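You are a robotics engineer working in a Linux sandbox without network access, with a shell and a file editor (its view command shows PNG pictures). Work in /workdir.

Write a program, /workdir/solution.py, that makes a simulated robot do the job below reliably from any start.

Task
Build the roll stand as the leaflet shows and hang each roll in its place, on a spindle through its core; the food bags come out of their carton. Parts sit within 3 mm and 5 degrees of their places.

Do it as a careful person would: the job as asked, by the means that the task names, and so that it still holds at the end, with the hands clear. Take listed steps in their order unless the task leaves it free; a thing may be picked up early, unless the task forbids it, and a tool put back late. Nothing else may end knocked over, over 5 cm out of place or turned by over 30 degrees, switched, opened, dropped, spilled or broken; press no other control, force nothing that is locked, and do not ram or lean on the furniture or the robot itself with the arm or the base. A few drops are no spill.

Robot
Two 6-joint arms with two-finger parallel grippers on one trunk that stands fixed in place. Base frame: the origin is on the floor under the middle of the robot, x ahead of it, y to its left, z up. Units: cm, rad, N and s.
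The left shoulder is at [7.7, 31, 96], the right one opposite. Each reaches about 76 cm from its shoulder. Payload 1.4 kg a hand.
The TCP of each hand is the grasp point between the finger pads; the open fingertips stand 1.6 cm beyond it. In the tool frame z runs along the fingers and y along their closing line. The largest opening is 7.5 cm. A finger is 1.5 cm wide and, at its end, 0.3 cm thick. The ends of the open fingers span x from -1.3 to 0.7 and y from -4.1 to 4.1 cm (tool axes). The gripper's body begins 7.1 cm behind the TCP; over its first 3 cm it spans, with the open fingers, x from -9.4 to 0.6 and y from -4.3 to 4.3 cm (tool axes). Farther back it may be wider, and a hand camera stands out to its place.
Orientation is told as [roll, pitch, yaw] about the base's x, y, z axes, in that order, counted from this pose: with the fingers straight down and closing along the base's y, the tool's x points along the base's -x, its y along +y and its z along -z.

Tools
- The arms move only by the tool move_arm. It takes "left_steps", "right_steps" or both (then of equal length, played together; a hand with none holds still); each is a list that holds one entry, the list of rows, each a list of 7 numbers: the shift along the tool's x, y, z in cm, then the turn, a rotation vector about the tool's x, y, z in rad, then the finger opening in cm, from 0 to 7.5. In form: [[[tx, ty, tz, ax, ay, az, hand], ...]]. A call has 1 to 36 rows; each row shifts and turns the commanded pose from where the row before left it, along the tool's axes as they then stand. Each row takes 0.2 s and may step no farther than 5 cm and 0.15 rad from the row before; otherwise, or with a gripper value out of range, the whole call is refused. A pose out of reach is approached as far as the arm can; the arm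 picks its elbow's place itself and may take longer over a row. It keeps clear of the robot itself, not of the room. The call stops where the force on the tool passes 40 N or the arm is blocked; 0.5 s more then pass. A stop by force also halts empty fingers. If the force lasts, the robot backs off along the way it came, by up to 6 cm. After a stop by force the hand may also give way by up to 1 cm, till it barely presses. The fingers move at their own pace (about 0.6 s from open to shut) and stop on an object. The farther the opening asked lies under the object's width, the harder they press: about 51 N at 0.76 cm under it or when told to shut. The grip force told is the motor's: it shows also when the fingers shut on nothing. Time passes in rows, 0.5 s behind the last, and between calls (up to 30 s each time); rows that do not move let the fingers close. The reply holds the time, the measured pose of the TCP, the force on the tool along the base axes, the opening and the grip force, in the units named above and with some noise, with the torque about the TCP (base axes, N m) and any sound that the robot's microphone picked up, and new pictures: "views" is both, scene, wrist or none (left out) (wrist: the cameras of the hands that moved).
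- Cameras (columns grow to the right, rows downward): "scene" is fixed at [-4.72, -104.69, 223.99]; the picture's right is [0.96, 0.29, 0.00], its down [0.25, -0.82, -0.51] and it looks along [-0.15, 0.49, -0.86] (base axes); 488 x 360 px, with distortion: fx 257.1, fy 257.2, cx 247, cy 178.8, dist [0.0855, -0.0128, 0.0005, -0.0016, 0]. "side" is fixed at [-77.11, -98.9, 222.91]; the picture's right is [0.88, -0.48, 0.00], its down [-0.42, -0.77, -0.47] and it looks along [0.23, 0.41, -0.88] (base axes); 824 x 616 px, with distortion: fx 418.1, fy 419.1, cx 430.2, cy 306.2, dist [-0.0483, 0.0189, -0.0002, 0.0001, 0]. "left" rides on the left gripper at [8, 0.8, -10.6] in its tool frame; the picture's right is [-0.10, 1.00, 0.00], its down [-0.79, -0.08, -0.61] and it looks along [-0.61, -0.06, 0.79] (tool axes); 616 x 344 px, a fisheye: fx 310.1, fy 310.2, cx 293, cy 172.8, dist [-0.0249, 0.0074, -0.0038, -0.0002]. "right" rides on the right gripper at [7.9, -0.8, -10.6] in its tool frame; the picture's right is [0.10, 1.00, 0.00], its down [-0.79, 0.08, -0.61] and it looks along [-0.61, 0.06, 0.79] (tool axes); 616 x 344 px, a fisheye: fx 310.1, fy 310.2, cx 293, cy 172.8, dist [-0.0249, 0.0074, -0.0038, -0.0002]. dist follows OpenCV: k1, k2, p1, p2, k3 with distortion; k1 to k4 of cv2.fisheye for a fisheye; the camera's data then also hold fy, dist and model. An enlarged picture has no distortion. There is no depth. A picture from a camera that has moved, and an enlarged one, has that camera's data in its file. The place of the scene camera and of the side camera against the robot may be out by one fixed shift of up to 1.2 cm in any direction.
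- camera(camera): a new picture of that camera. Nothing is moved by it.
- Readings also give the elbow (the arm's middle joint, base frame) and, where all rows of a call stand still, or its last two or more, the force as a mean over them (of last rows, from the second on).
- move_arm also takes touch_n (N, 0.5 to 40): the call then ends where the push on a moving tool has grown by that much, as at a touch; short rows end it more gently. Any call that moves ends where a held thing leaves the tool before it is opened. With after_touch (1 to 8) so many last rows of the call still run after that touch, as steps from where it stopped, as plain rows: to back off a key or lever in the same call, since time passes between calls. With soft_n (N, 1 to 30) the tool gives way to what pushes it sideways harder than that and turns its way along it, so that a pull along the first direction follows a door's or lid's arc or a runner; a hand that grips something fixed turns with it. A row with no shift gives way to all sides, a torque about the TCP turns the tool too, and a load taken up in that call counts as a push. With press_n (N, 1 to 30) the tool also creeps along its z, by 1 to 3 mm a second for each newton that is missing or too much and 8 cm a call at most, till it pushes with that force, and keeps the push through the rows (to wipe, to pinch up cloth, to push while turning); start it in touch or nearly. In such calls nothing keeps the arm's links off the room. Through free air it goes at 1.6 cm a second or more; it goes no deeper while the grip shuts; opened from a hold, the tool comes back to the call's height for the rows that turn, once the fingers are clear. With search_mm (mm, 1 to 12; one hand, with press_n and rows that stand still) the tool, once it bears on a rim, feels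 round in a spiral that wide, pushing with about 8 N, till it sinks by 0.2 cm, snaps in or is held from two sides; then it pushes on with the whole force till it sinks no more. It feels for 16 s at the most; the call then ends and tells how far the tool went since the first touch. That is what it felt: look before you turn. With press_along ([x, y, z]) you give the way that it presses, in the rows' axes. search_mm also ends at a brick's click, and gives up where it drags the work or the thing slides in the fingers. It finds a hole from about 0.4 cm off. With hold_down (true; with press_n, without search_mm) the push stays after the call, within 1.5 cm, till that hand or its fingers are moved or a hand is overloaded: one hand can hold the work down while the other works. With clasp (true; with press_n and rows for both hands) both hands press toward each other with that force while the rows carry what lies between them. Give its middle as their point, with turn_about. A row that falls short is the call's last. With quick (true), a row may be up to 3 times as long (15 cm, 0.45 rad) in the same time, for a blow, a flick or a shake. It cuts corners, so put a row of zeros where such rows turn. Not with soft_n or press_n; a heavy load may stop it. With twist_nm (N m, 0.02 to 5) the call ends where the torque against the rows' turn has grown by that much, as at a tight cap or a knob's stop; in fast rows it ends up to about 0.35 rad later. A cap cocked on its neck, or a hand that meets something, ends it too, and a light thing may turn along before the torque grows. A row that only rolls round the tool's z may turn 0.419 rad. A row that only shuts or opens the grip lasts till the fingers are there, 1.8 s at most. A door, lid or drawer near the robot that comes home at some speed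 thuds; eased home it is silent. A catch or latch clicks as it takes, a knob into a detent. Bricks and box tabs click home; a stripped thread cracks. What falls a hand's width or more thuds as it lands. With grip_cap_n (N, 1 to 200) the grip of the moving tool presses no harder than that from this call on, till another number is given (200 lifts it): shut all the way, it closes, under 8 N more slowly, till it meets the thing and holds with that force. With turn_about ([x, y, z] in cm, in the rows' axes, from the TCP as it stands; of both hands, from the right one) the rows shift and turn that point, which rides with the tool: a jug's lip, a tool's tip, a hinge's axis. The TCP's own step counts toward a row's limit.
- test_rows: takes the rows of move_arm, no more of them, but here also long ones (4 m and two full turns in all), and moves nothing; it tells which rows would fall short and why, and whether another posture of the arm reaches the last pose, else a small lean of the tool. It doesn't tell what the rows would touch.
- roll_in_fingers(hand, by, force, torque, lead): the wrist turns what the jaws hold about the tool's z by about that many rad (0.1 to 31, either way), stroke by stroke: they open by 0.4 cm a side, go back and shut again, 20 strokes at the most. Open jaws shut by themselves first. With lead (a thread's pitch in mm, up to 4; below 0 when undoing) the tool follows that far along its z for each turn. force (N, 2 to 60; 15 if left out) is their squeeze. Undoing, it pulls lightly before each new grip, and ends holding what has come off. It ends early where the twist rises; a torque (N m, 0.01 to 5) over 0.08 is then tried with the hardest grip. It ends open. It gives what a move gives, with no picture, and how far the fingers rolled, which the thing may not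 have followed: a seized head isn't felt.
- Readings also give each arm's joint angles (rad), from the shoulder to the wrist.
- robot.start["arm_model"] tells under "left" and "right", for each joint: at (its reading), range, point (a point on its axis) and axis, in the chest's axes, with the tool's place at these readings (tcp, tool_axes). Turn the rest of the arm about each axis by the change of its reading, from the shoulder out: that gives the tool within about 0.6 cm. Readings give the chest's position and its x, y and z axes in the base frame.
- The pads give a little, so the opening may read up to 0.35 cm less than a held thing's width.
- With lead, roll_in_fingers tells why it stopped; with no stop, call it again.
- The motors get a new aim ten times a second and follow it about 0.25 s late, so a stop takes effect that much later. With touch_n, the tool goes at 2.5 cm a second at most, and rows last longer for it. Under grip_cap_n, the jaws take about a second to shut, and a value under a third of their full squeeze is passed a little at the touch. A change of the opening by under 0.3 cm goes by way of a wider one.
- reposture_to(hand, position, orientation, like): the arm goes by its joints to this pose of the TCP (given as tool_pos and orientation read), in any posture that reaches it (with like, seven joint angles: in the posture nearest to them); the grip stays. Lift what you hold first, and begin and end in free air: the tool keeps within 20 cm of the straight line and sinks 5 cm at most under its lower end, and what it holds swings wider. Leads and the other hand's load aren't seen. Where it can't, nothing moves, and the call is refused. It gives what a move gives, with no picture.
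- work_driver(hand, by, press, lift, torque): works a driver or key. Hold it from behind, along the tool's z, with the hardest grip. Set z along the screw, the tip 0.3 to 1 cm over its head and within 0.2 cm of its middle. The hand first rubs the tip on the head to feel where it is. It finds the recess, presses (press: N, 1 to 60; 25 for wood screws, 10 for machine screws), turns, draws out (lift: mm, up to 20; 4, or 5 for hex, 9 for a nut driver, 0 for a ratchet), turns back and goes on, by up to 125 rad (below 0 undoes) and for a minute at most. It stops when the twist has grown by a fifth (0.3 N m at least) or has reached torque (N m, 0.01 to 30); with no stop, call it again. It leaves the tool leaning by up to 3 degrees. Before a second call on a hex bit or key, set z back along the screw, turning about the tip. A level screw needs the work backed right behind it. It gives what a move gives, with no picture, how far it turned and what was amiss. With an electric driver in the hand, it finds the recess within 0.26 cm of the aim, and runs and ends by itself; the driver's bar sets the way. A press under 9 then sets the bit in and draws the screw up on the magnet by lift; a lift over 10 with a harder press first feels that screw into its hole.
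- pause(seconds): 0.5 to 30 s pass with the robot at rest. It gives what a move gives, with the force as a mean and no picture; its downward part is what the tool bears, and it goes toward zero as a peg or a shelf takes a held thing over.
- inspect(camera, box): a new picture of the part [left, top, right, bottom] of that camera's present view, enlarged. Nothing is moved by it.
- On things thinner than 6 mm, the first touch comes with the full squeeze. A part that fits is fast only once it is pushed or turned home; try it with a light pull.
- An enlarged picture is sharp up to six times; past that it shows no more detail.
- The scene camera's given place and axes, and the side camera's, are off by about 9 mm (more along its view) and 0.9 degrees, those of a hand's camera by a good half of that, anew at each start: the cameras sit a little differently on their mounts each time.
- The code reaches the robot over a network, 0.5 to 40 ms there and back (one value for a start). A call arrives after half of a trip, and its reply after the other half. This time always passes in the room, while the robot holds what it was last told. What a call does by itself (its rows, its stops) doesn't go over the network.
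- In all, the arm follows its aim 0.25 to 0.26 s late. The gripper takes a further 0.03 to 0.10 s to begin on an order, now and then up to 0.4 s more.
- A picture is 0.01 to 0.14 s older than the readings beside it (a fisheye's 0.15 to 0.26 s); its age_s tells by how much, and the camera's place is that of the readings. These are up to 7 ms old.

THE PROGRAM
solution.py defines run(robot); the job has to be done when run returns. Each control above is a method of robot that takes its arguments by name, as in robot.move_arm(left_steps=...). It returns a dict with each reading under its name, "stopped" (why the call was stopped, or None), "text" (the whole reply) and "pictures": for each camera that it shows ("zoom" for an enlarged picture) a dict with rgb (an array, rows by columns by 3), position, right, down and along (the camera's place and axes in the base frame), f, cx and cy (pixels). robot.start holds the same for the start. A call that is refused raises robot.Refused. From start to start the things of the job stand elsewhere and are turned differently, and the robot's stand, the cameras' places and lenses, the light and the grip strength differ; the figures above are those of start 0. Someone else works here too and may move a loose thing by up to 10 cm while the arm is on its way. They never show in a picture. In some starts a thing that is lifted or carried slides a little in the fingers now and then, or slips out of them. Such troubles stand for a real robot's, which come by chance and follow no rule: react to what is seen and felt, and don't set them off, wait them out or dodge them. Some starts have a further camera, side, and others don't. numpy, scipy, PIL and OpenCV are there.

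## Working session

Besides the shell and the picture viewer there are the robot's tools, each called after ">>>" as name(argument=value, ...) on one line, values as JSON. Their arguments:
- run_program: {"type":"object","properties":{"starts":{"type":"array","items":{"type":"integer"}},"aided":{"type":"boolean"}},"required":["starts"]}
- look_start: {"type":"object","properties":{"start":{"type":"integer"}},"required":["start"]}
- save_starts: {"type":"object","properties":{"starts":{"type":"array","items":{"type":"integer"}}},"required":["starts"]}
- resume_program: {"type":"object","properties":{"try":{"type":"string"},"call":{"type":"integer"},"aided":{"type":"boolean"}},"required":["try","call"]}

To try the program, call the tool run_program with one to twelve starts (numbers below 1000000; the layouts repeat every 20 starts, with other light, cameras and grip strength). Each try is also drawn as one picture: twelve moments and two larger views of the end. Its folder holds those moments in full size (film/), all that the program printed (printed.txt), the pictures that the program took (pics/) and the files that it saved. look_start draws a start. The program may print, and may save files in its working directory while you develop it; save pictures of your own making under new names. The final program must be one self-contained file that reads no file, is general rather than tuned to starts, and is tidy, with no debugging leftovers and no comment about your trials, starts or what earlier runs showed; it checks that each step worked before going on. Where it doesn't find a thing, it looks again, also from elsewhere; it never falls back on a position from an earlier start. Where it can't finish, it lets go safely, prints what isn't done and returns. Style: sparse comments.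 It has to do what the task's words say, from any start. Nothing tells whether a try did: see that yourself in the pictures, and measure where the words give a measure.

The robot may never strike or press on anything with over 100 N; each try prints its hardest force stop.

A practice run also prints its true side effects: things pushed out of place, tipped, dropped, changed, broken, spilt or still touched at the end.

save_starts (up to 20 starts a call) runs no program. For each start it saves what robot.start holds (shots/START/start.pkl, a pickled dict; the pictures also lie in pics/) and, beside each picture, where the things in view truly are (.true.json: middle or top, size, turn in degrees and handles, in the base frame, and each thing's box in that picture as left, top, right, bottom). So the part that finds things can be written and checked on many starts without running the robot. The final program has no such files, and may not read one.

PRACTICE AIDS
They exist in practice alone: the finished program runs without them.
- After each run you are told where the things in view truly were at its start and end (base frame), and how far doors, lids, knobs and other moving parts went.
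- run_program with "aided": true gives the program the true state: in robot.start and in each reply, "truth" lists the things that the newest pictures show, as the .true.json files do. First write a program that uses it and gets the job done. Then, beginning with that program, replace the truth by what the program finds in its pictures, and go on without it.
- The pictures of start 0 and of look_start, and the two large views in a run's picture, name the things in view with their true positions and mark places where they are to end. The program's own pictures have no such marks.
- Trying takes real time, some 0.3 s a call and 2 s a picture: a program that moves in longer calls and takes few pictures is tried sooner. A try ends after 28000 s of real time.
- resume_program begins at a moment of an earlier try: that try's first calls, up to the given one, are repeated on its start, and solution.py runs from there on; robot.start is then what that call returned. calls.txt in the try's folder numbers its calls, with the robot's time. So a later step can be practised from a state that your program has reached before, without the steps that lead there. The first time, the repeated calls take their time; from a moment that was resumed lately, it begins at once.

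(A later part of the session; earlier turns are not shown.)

View /workdir/v/a.png

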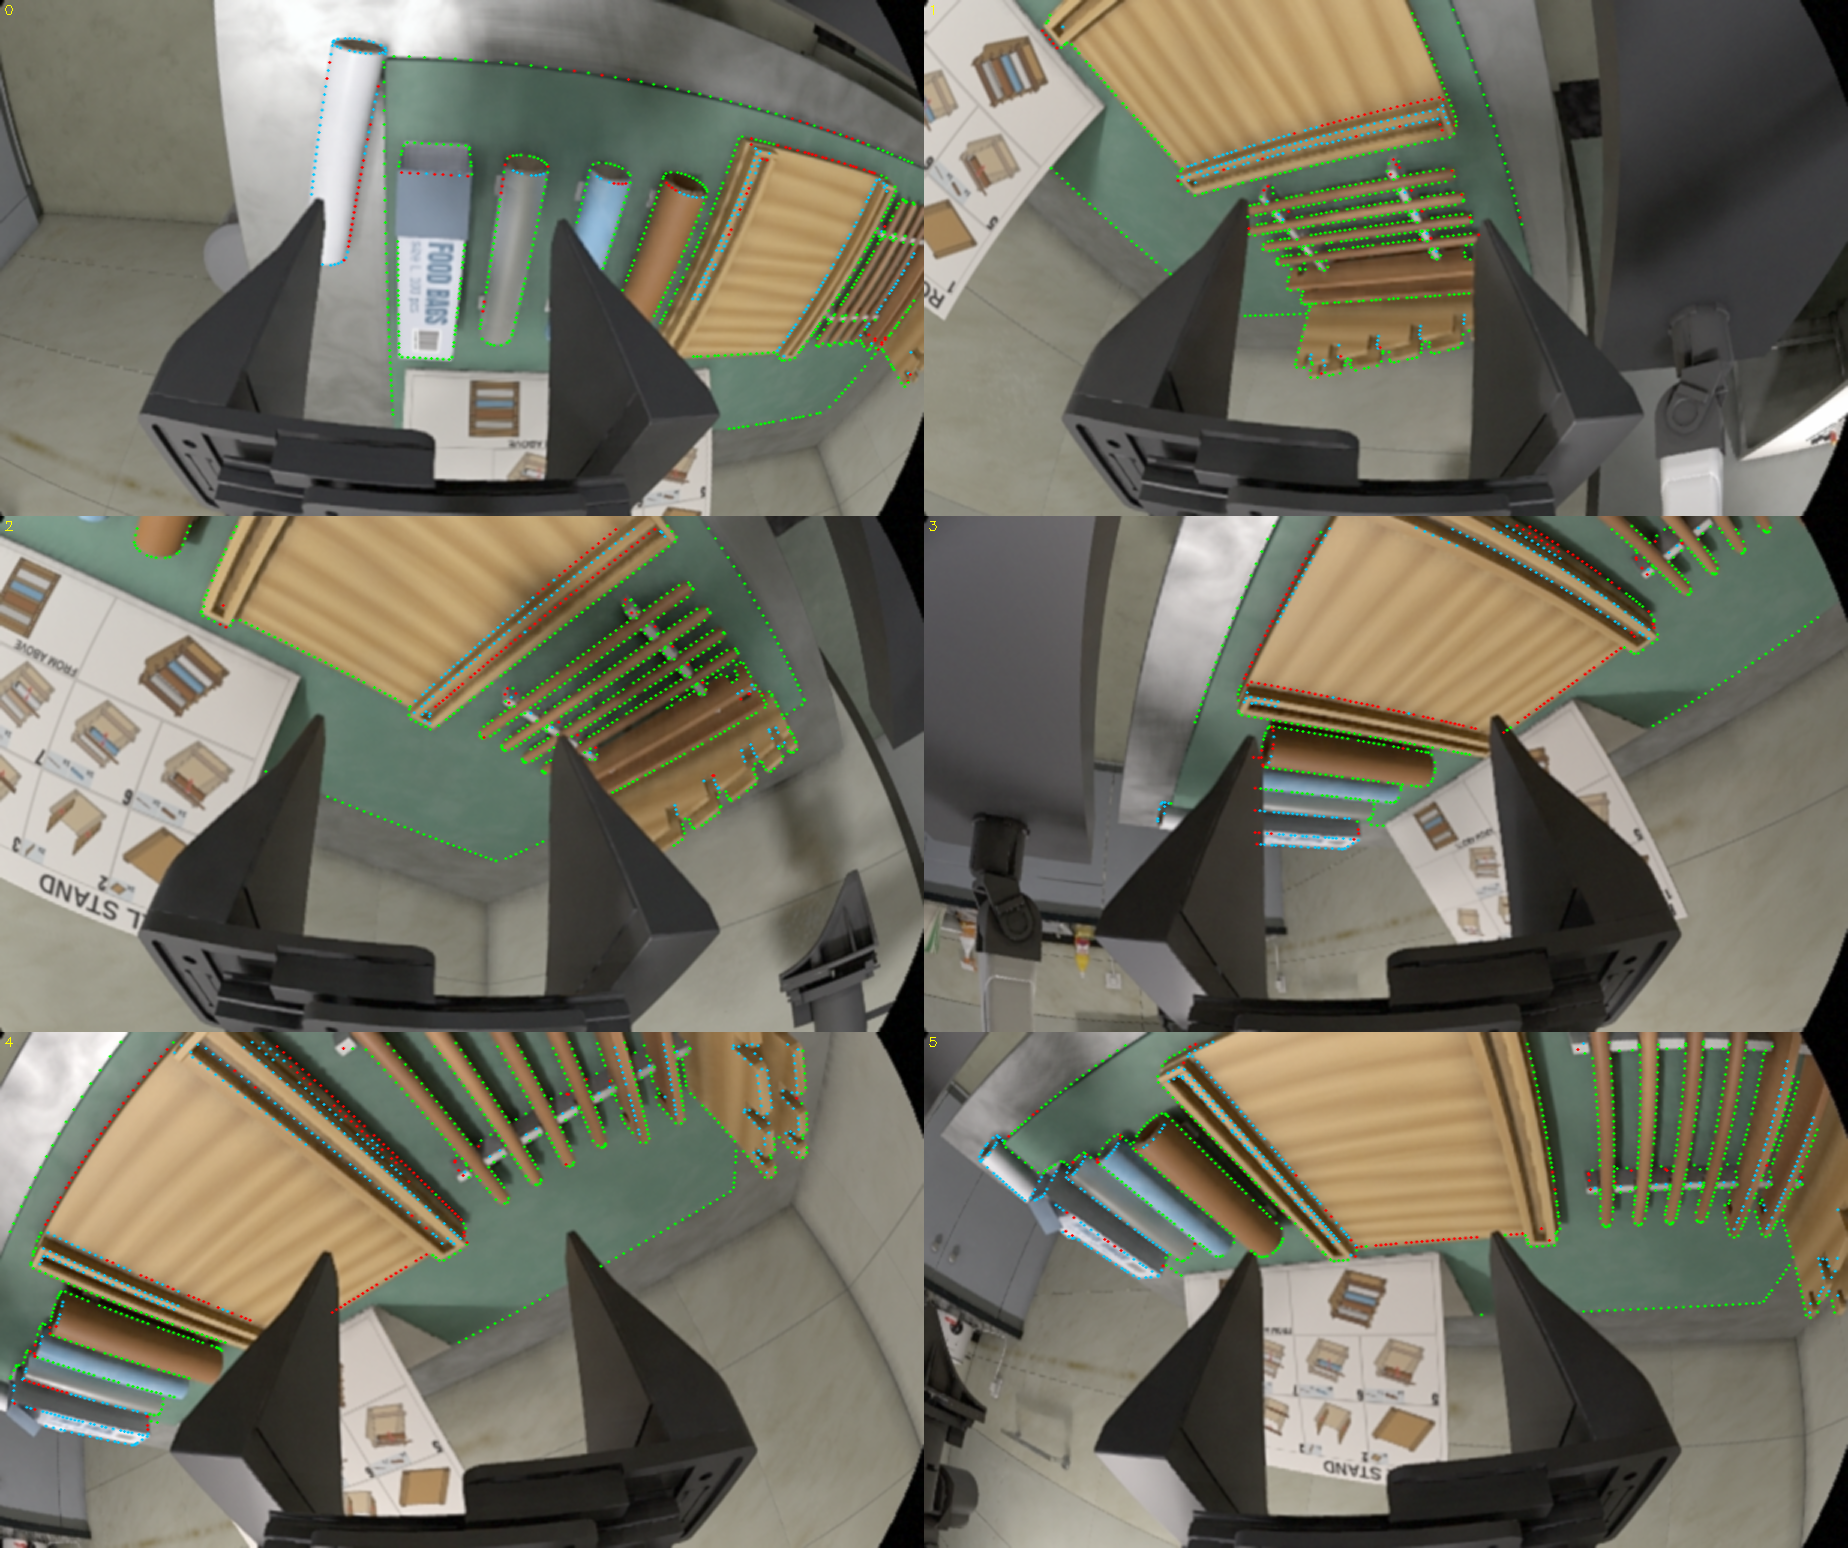

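```bash
cd /workdir && ls && wc -l src/*.py *.py
```

```text
base0.py
dev.py
kin.py
lay.py
meas.py
mont.py
pics
reach.py
runs
shots
solution.py
src
start0
t_col.py
t_fing.py
t_fit.py
t_kin.py
tab.py
v
zm.py
  135 src/a_math.py
  185 src/b_shapes.py
  264 src/c_vision.py
   14 base0.py
   34 dev.py
   39 kin.py
   17 lay.py
   32 meas.py
   14 mont.py
   30 reach.py
  172 solution.py
   16 t_col.py
   22 t_fing.py
   10 t_fit.py
    9 t_kin.py
   12 tab.py
    6 zm.py
 1011 total
```

```bash
cd /workdir && cat src/a_math.py src/b_shapes.py
```

```text
"""Builds the roll stand and hangs the four rolls, guided by the two hand cameras.

Lengths are in cm. Poses are 4x4 matrices. A part's x runs along its length.
"""
import itertools

import cv2
import numpy as np
from scipy.ndimage import gaussian_filter1d
from scipy.spatial import ConvexHull
from scipy.spatial.transform import Rotation

X, Y, Z = np.eye(3)
FINGERS_DOWN = np.diag([-1.0, 1.0, -1.0, 1.0])


class Trouble(Exception):
    """A step that did not work out."""


def unit(v):
    return v / np.maximum(np.linalg.norm(v, axis=-1, keepdims=True), 1e-12)


def shift(x=0.0, y=0.0, z=0.0):
    T = np.eye(4)
    T[:3, 3] = x, y, z
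    return T


def turn(axis, angle):
    """Rotation about a unit axis; an array of angles gives a stack of poses."""
    angle = np.asarray(angle, float)[..., None, None]
    K = np.zeros((4, 4))
    K[:3, :3] = np.cross(np.eye(3), axis)
    return np.eye(4) + np.sin(angle) * K + (1 - np.cos(angle)) * (K @ K)


def inv(T):
    return np.linalg.inv(T)


def apply(T, points):
    return np.asarray(points, float) @ np.swapaxes(T[..., :3, :3], -1, -2) + (
        T[..., None, :3, 3] if T.ndim > 2 else T[:3, 3])


def nudge(T, d):
    """T shifted by d[:3] and turned by d[3:] about its own origin, in its own axes."""
    D = shift(*d[:3])
    D[:3, :3] = Rotation.from_rotvec(d[3:]).as_matrix()
    return T @ D


def offset(A, B):
    """The d for which nudge(A, d) is B."""
    D = inv(A) @ B
    return np.r_[D[:3, 3], Rotation.from_matrix(D[:3, :3]).as_rotvec()]


def blend(A, B, steps):
    d = offset(A, B)
    return np.array([nudge(A, d * k / steps) for k in range(1, steps + 1)])


def flat_pose(x, y, z, yaw):
    return shift(x, y, z) @ turn(Z, yaw)


def heading(T):
    return np.arctan2(T[1, 0], T[0, 0])


def wrap(angle):
    return (angle + np.pi) % (2 * np.pi) - np.pi


class Chain:
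    """Kinematics of one arm: a yaw joint, three pitch joints and a yaw-roll wrist."""

    JOINTS = [0, 1, 3, 4, 5, 6]
    LEVEL = np.array([0, 0, np.pi / 2, 0, np.pi / 2, 0])

    def __init__(self, model, chest):
        self.at = np.array(model["at"])[self.JOINTS]
        self.limits = np.array(model["range"])[self.JOINTS]
        self.points = np.array(model["point"])[self.JOINTS] + chest
        self.axes = unit(np.array(model["axis"])[self.JOINTS])
        self.tool = shift(*(np.array(model["tcp"]) + chest))
        self.tool[:3, :3] = Rotation.from_matrix(np.array(model["tool_axes"]).T).as_matrix()
        self.tool, self.points, self.axes = self.joints(self.LEVEL)
        self.at = self.LEVEL
        self.wrist = np.array([self.points[4, 0], self.points[4, 1], self.points[5, 2]])

    def links(self, q):
        """How far each link has moved from its place at the joint angles self.at."""
        q = np.asarray(q, float)
        T, out = np.eye(4), []
        for i in range(6):
            T = T @ shift(*self.points[i]) @ turn(self.axes[i], q[..., i] - self.at[i]) @ shift(*-self.points[i])
            out.append(T)
        return np.stack(out, axis=-3)

    def joints(self, q):
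        """The tool's pose, and a point on each joint's axis with its direction."""
        L = self.links(q)
        points = np.einsum("...jab,jb->...ja", L[..., :3, :3], self.points) + L[..., :3, 3]
        return L[..., 5, :, :] @ self.tool, points, np.einsum("...jab,jb->...ja", L[..., :3, :3], self.axes)

    def pose(self, q):
        return self.links(q)[..., 5, :, :] @ self.tool

    def solve(self, T):
        """Joint angles for tool poses, and the room (rad) left to the nearest limit."""
        M = T @ inv(self.tool)
        R = M[..., :3, :3]
        w = R @ self.wrist + M[..., :3, 3] - self.points[0]
        yaw = np.arctan2(w[..., 1], w[..., 0])
        R = turn(Z, -yaw)[..., :3, :3] @ R
        side = np.arcsin(np.clip(R[..., 1, 0], -1, 1))
        pitch = np.arctan2(-R[..., 2, 0], R[..., 0, 0])
        roll = np.arctan2(-R[..., 1, 2], R[..., 1, 1])
        plane = [p[0] - 1j * p[2] for p in (*(self.points[:4] - self.points[0]), self.wrist - self.points[0])]
        upper, fore, last = np.diff(plane[1:])
        span = np.hypot(w[..., 0], w[..., 1]) - 1j * w[..., 2] - plane[1] - last * np.exp(1j * pitch)
        bend = (abs(span) ** 2 - abs(upper) ** 2 - abs(fore) ** 2) / (2 * abs(upper) * abs(fore))
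        elbow = np.arccos(np.clip(bend, -1, 1)) - np.angle(fore / upper)
        shoulder = np.angle(span / (upper + fore * np.exp(1j * elbow)))
        signs = np.sign([self.axes[i, k] for i, k in enumerate((2, 1, 1, 1, 2, 0))])
        q = self.LEVEL + signs * np.stack([yaw, shoulder, elbow, wrap(pitch - shoulder - elbow), side, roll], -1)
        return q, np.where(abs(bend) < 1, self.room(q), -abs(bend))

    def room(self, q):
        straight = 0.6 * (q[..., 2] - 0.35)
        return np.minimum(np.minimum(q - self.limits[:, 0], self.limits[:, 1] - q).min(-1), straight)


# ---------------------------------------------------------------- shapes

GREEN, WOOD, BROWN, BLUE, GREY, DARK = range(6)

TABLE_Z, BOARD_Z = 73.5, 74.7
PLATE, WALL_TOP, GROOVE_Y, GROOVE_HALF = 1.2, 2.8, 11.2, 0.57
RAIL_X, RAIL_SEATS, NOTCH = 12.2, (4.5, 9.86), 1.62
SPINDLE_X, SPINDLE_SEATS = (-8.4, -2.8, 2.8, 8.4), (4.8, 6.0, 7.2, 8.4)
SPINDLE_HALF, SPINDLE_R, ROLL_HALF, CORE_R = 13.1, 0.6, 10.0, 1.3


def box(x0, x1, y0, y1, z0, z1):
    return np.array(list(itertools.product((x0, x1), (y0, y1), (z0, z1))), float)


def slab(profile, half):
    """An (x, z) outline drawn out along y."""
    return np.array([(x, y, z) for x, z in profile for y in (-half, half)])


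def rings(stations, n=20):
    a = np.arange(n) * 2 * np.pi / n
    return np.vstack([np.c_[np.full(n, x), r * np.cos(a), r * np.sin(a)] for x, r in stations])


class Shape:
    """Convex solids of known colour, with marks along their edges."""

    def __init__(self, solids, marked=True, spacing=0.6):
        self.colours = np.array([colour for _, colour in solids])
        self.boxes = np.array([(p.min(0), p.max(0)) for p, _ in solids])
        self.low, self.high = self.boxes[:, 0].min(0), self.boxes[:, 1].max(0)
        faces, edges = [], []
        for points, _ in solids:
            hull = ConvexHull(points)
            faces.append(np.unique(hull.equations.round(6), axis=0))
            for i, near in enumerate(hull.neighbors):
                for k, j in enumerate(near):
                    if i < j and hull.equations[i, :3] @ hull.equations[j, :3] < 0.93:
                        edges.append(points[np.sort(np.delete(hull.simplices[i], k))])
        most = max(map(len, faces))
        self.planes = np.array([np.vstack([f, np.repeat(f[:1], most - len(f), 0)]) for f in faces])
        marks = []
        for a, b in edges:
            n = int(np.linalg.norm(b - a) / spacing + 0.3)
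            marks += [np.r_[a + (b - a) * (k + 0.5) / n, unit(b - a)] for k in range(n)]
        marks = np.array(marks).reshape(-1, 6)
        marks = marks[np.sort(np.unique(marks[:, :3].round(2), axis=0, return_index=True)[1])]
        self.skin = np.vstack([marks[:, :3]] + [p for p, _ in solids])
        self.skin = self.skin[np.unique((self.skin / 0.9).round(), axis=0, return_index=True)[1]]
        self.edge_marks = marks if marked else marks[:0]

    def marks(self, eye):
        """Points on the edges and the edges' directions, as seen from eye."""
        return self.edge_marks[:, :3], self.edge_marks[:, 3:]

    def cast(self, eye, rays):
        """For the rays that hit: their indices, distances, colours and face normals."""
        with np.errstate(divide="ignore", invalid="ignore"):
            t = (np.array([self.low, self.high]) - eye)[:, None] / rays
            index = np.flatnonzero((t.min(0).max(1) < t.max(0).min(1)) & (t.max(0).min(1) > 0))
            rate = np.einsum("nd,skd->nsk", rays[index], self.planes[..., :3], optimize=True)
            t = -(self.planes[..., :3] @ eye + self.planes[..., 3]) / rate
        enter = np.where(rate < 0, t, -np.inf)
        face, near = enter.argmax(2), enter.max(2)
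        near[(near > np.where(rate >= 0, t, np.inf).min(2)) | (near < 0)] = np.inf
        solid = near.argmin(1)
        rows = np.arange(len(index))
        return index, near[rows, solid], self.colours[solid], self.planes[solid, face[rows, solid], :3]

    def distance(self, points):
        """Roughly how far points lie outside the shape."""
        gap = np.maximum(self.boxes[:, 0] - points[:, None], points[:, None] - self.boxes[:, 1])
        outside = np.linalg.norm(np.maximum(gap, 0), axis=2)
        planes = (np.einsum("nd,skd->nsk", points, self.planes[..., :3], optimize=True) + self.planes[..., 3]).max(2)
        return np.where(outside > 0, np.maximum(outside, planes), planes).min(1)


class Rod(Shape):
    """A roll or a spindle: round about x, its outline depends on the eye."""

    def __init__(self, half, radius, colour, taper=0.0):
        self.half, self.radius, self.end_radius, self.taper = half, radius, radius - 0.45 * taper, taper
        stations = [(-half, self.end_radius), (half, self.end_radius), (taper - half, radius), (half - taper, radius)]
        super().__init__([(np.unique(rings(stations), axis=0), colour)], marked=False)
        self.skin = rings([(x, radius) for x in np.linspace(-half, half, 15)], 8)

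    def marks(self, eye):
        along = np.linspace(-1, 1, int(self.half * 3)) * (self.half - self.taper - 0.3)
        facing = np.arctan2(eye[2], eye[1])
        spread = np.arccos(min(1.0, self.radius / np.hypot(eye[1], eye[2])))
        points = [np.c_[along, np.tile(self.radius * np.array([np.cos(a), np.sin(a)]), (len(along), 1))]
                  for a in (facing - spread, facing + spread)]
        rim = rings([(-self.half, self.end_radius), (self.half, self.end_radius)], int(8 + 12 * self.radius))
        return np.vstack(points + [rim]), np.vstack([np.tile(X, (2 * len(along), 1)), unit(np.cross(X, rim))])


def panel_top(x):
    return 8.78 + 0.2157 * x


def panel_shape():
    slots = sorted([(x, 0.46, z) for x, z in zip((-RAIL_X, RAIL_X), RAIL_SEATS)]
                   + [(x, 0.7, z) for x, z in zip(SPINDLE_X, SPINDLE_SEATS)])
    solids, foot = [], [(-14, 0.35), (-13.75, 0), (-14, panel_top(-14))]
    for x, half, seat in slots:
        a, b = x - half, x + half
        solids.append(foot + [(a, 0), (a, panel_top(a) - 0.33), (a - 0.2, panel_top(a - 0.2))])
        solids.append([(a, 0), (b, 0), (b, seat), (a, seat)])
        foot = [(b, 0), (b, panel_top(b) - 0.25), (b + 0.2, panel_top(b + 0.2))]
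    solids.append(foot + [(13.75, 0), (14, 0.35), (14, panel_top(14))])
    return Shape([(slab(s, 0.5), WOOD) for s in solids])


def rail_shape():
    a, b = GROOVE_Y - 0.57, GROOVE_Y + 0.57
    middle = [(s * x, z) for s in (-1, 1) for x, z in ((a - 0.2, 0), (a, 0.3), (a, 3.2))]
    end = [[(a, NOTCH), (b, NOTCH), (b, 3.2), (a, 3.2)], [(b, 0.3), (b + 0.2, 0), (13, 0), (13, 3.2), (b, 3.2)]]
    return Shape([(slab(middle, 0.4), BROWN)] + [(slab(p, 0.4) * (s, 1, 1), BROWN) for p in end for s in (-1, 1)])


def base_shape():
    solids = [box(-14.8, 14.8, -13.1, 13.1, 0, PLATE)]
    inner, outer, end = GROOVE_HALF, 1.5, 14.1
    wall = [(inner, PLATE), (outer, PLATE), (outer, WALL_TOP), (inner + 0.2, WALL_TOP), (inner, WALL_TOP - 0.3)]
    for y, s in itertools.product((-GROOVE_Y, GROOVE_Y), (-1, 1)):
        solids.append(slab(wall, end)[:, [1, 0, 2]] * (1, s, 1) + (0, y, 0))
        solids.append(box(s * end, s * 14.8, y - outer, y + outer, PLATE, WALL_TOP))
    return Shape([(s, WOOD) for s in solids])


# Where the board's racks hold the parts, across the board from the middle of the base's place.
RACK_SPINDLES, RACK_RAILS, RACK_PANELS = (17.9, 21.2, 24.5, 27.8), (31.1, 34.9), (38.7, 42.5)
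CRADLES = {"brown": -18.8, "blue": -26.1, "silver": -33.4, "white": -40.7}


def rack_shape():
    gaps = [(y, 0.75) for y in RACK_SPINDLES] + [(y, 0.55) for y in RACK_RAILS] + [(y, 0.65) for y in RACK_PANELS]
    cuts = [16.4] + [y + s * half for y, half in gaps for s in (-1, 1)] + [43.9]
    return Shape([(box(x - 0.4, x + 0.4, a, b, 0, 2), GREY)
                  for x in (-7.5, 7.5) for a, b in zip(cuts[::2], cuts[1::2])], spacing=0.8)


def finger_shape(side, parts):
    """A finger in the tool's axes with its pad at y = 0, as sections (z, far x, near x, thickness)."""
    sections = [(1.6, -1.1, 0.5, 0.3), (-1.2, -3.1, 0.65, 0.56), (-4.8, -6.0, 0.6, 2.4), (-5.6, -9.4, 0.6, 2.45),
                (-7.1, -9.4, 0.6, 2.45)]
    cuts = [np.array([(x, side * y, z) for x in (x0, x1) for y in (0, t)]) for z, x0, x1, t in sections]
    return [(np.vstack(cuts[k:k + 2]), DARK) for k in parts]


def along_z(stations, x):
    return rings(stations, 10)[:, [1, 2, 0]] + (x, 0, 0)


BASE, PANEL, RAIL, RACK = base_shape(), panel_shape(), rail_shape(), rack_shape()
SPINDLE = Rod(SPINDLE_HALF, SPINDLE_R, BROWN, taper=0.55)
ROLLS = {"silver": Rod(ROLL_HALF, 1.75, GREY), "brown": Rod(ROLL_HALF, 2.15, BROWN),
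         "blue": Rod(ROLL_HALF, 1.8, BLUE), "white": Rod(ROLL_HALF, 2.0, GREY)}
BOARD = Shape([(box(-17.5, 38.5, -45, 45, -1.2, 0), GREEN)], spacing=1.2)
CARTON = Shape([(box(-10.75, 10.25, -2.7, 2.7, 0, 5.2), GREY)])
FLAP = Shape([(slab([(-10.75, 5.2), (-6.2, 7.2), (-6.2, 5.2)], 2.7), GREY)], marked=False)
LEAFLET = Shape([(slab([(18.6, 0), (38, 0), (38, 26.5)], 21) + (0, -22, 0), GREY)], marked=False, spacing=9)
FINGERS = {s: Shape(finger_shape(s, range(4)), marked=False, spacing=1.2) for s in (-1, 1)}
FINGERTIPS = {s: Shape(finger_shape(s, [0]), spacing=0.15) for s in (-1, 1)}
PALM = Shape([(box(-9.4, 0.6, -4.4, 4.4, -10.1, -5.9), DARK), (along_z([(-21, 3.3), (-10.1, 3.3)], -4.4), DARK)],
             marked=False, spacing=2)
CAMERA = Shape([(box(6, 11, -3, 3, -14.5, -9), DARK), (box(-1, 8, -2, 2, -17, -12.5), DARK)], marked=False, spacing=2)


class Part:
    """A shape with its place in the room, or in a hand's axes while it is held."""

    def __init__(self, name, shape, pose, hand=None):
        self.name, self.shape, self.place, self.hand = name, shape, pose, hand

    @property
    def pose(self):
        return self.place if self.hand is None else self.hand.pose @ self.place

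    def attach(self, hand):
        pose = self.pose
        self.hand, self.place = hand, pose if hand is None else inv(hand.pose) @ pose
```

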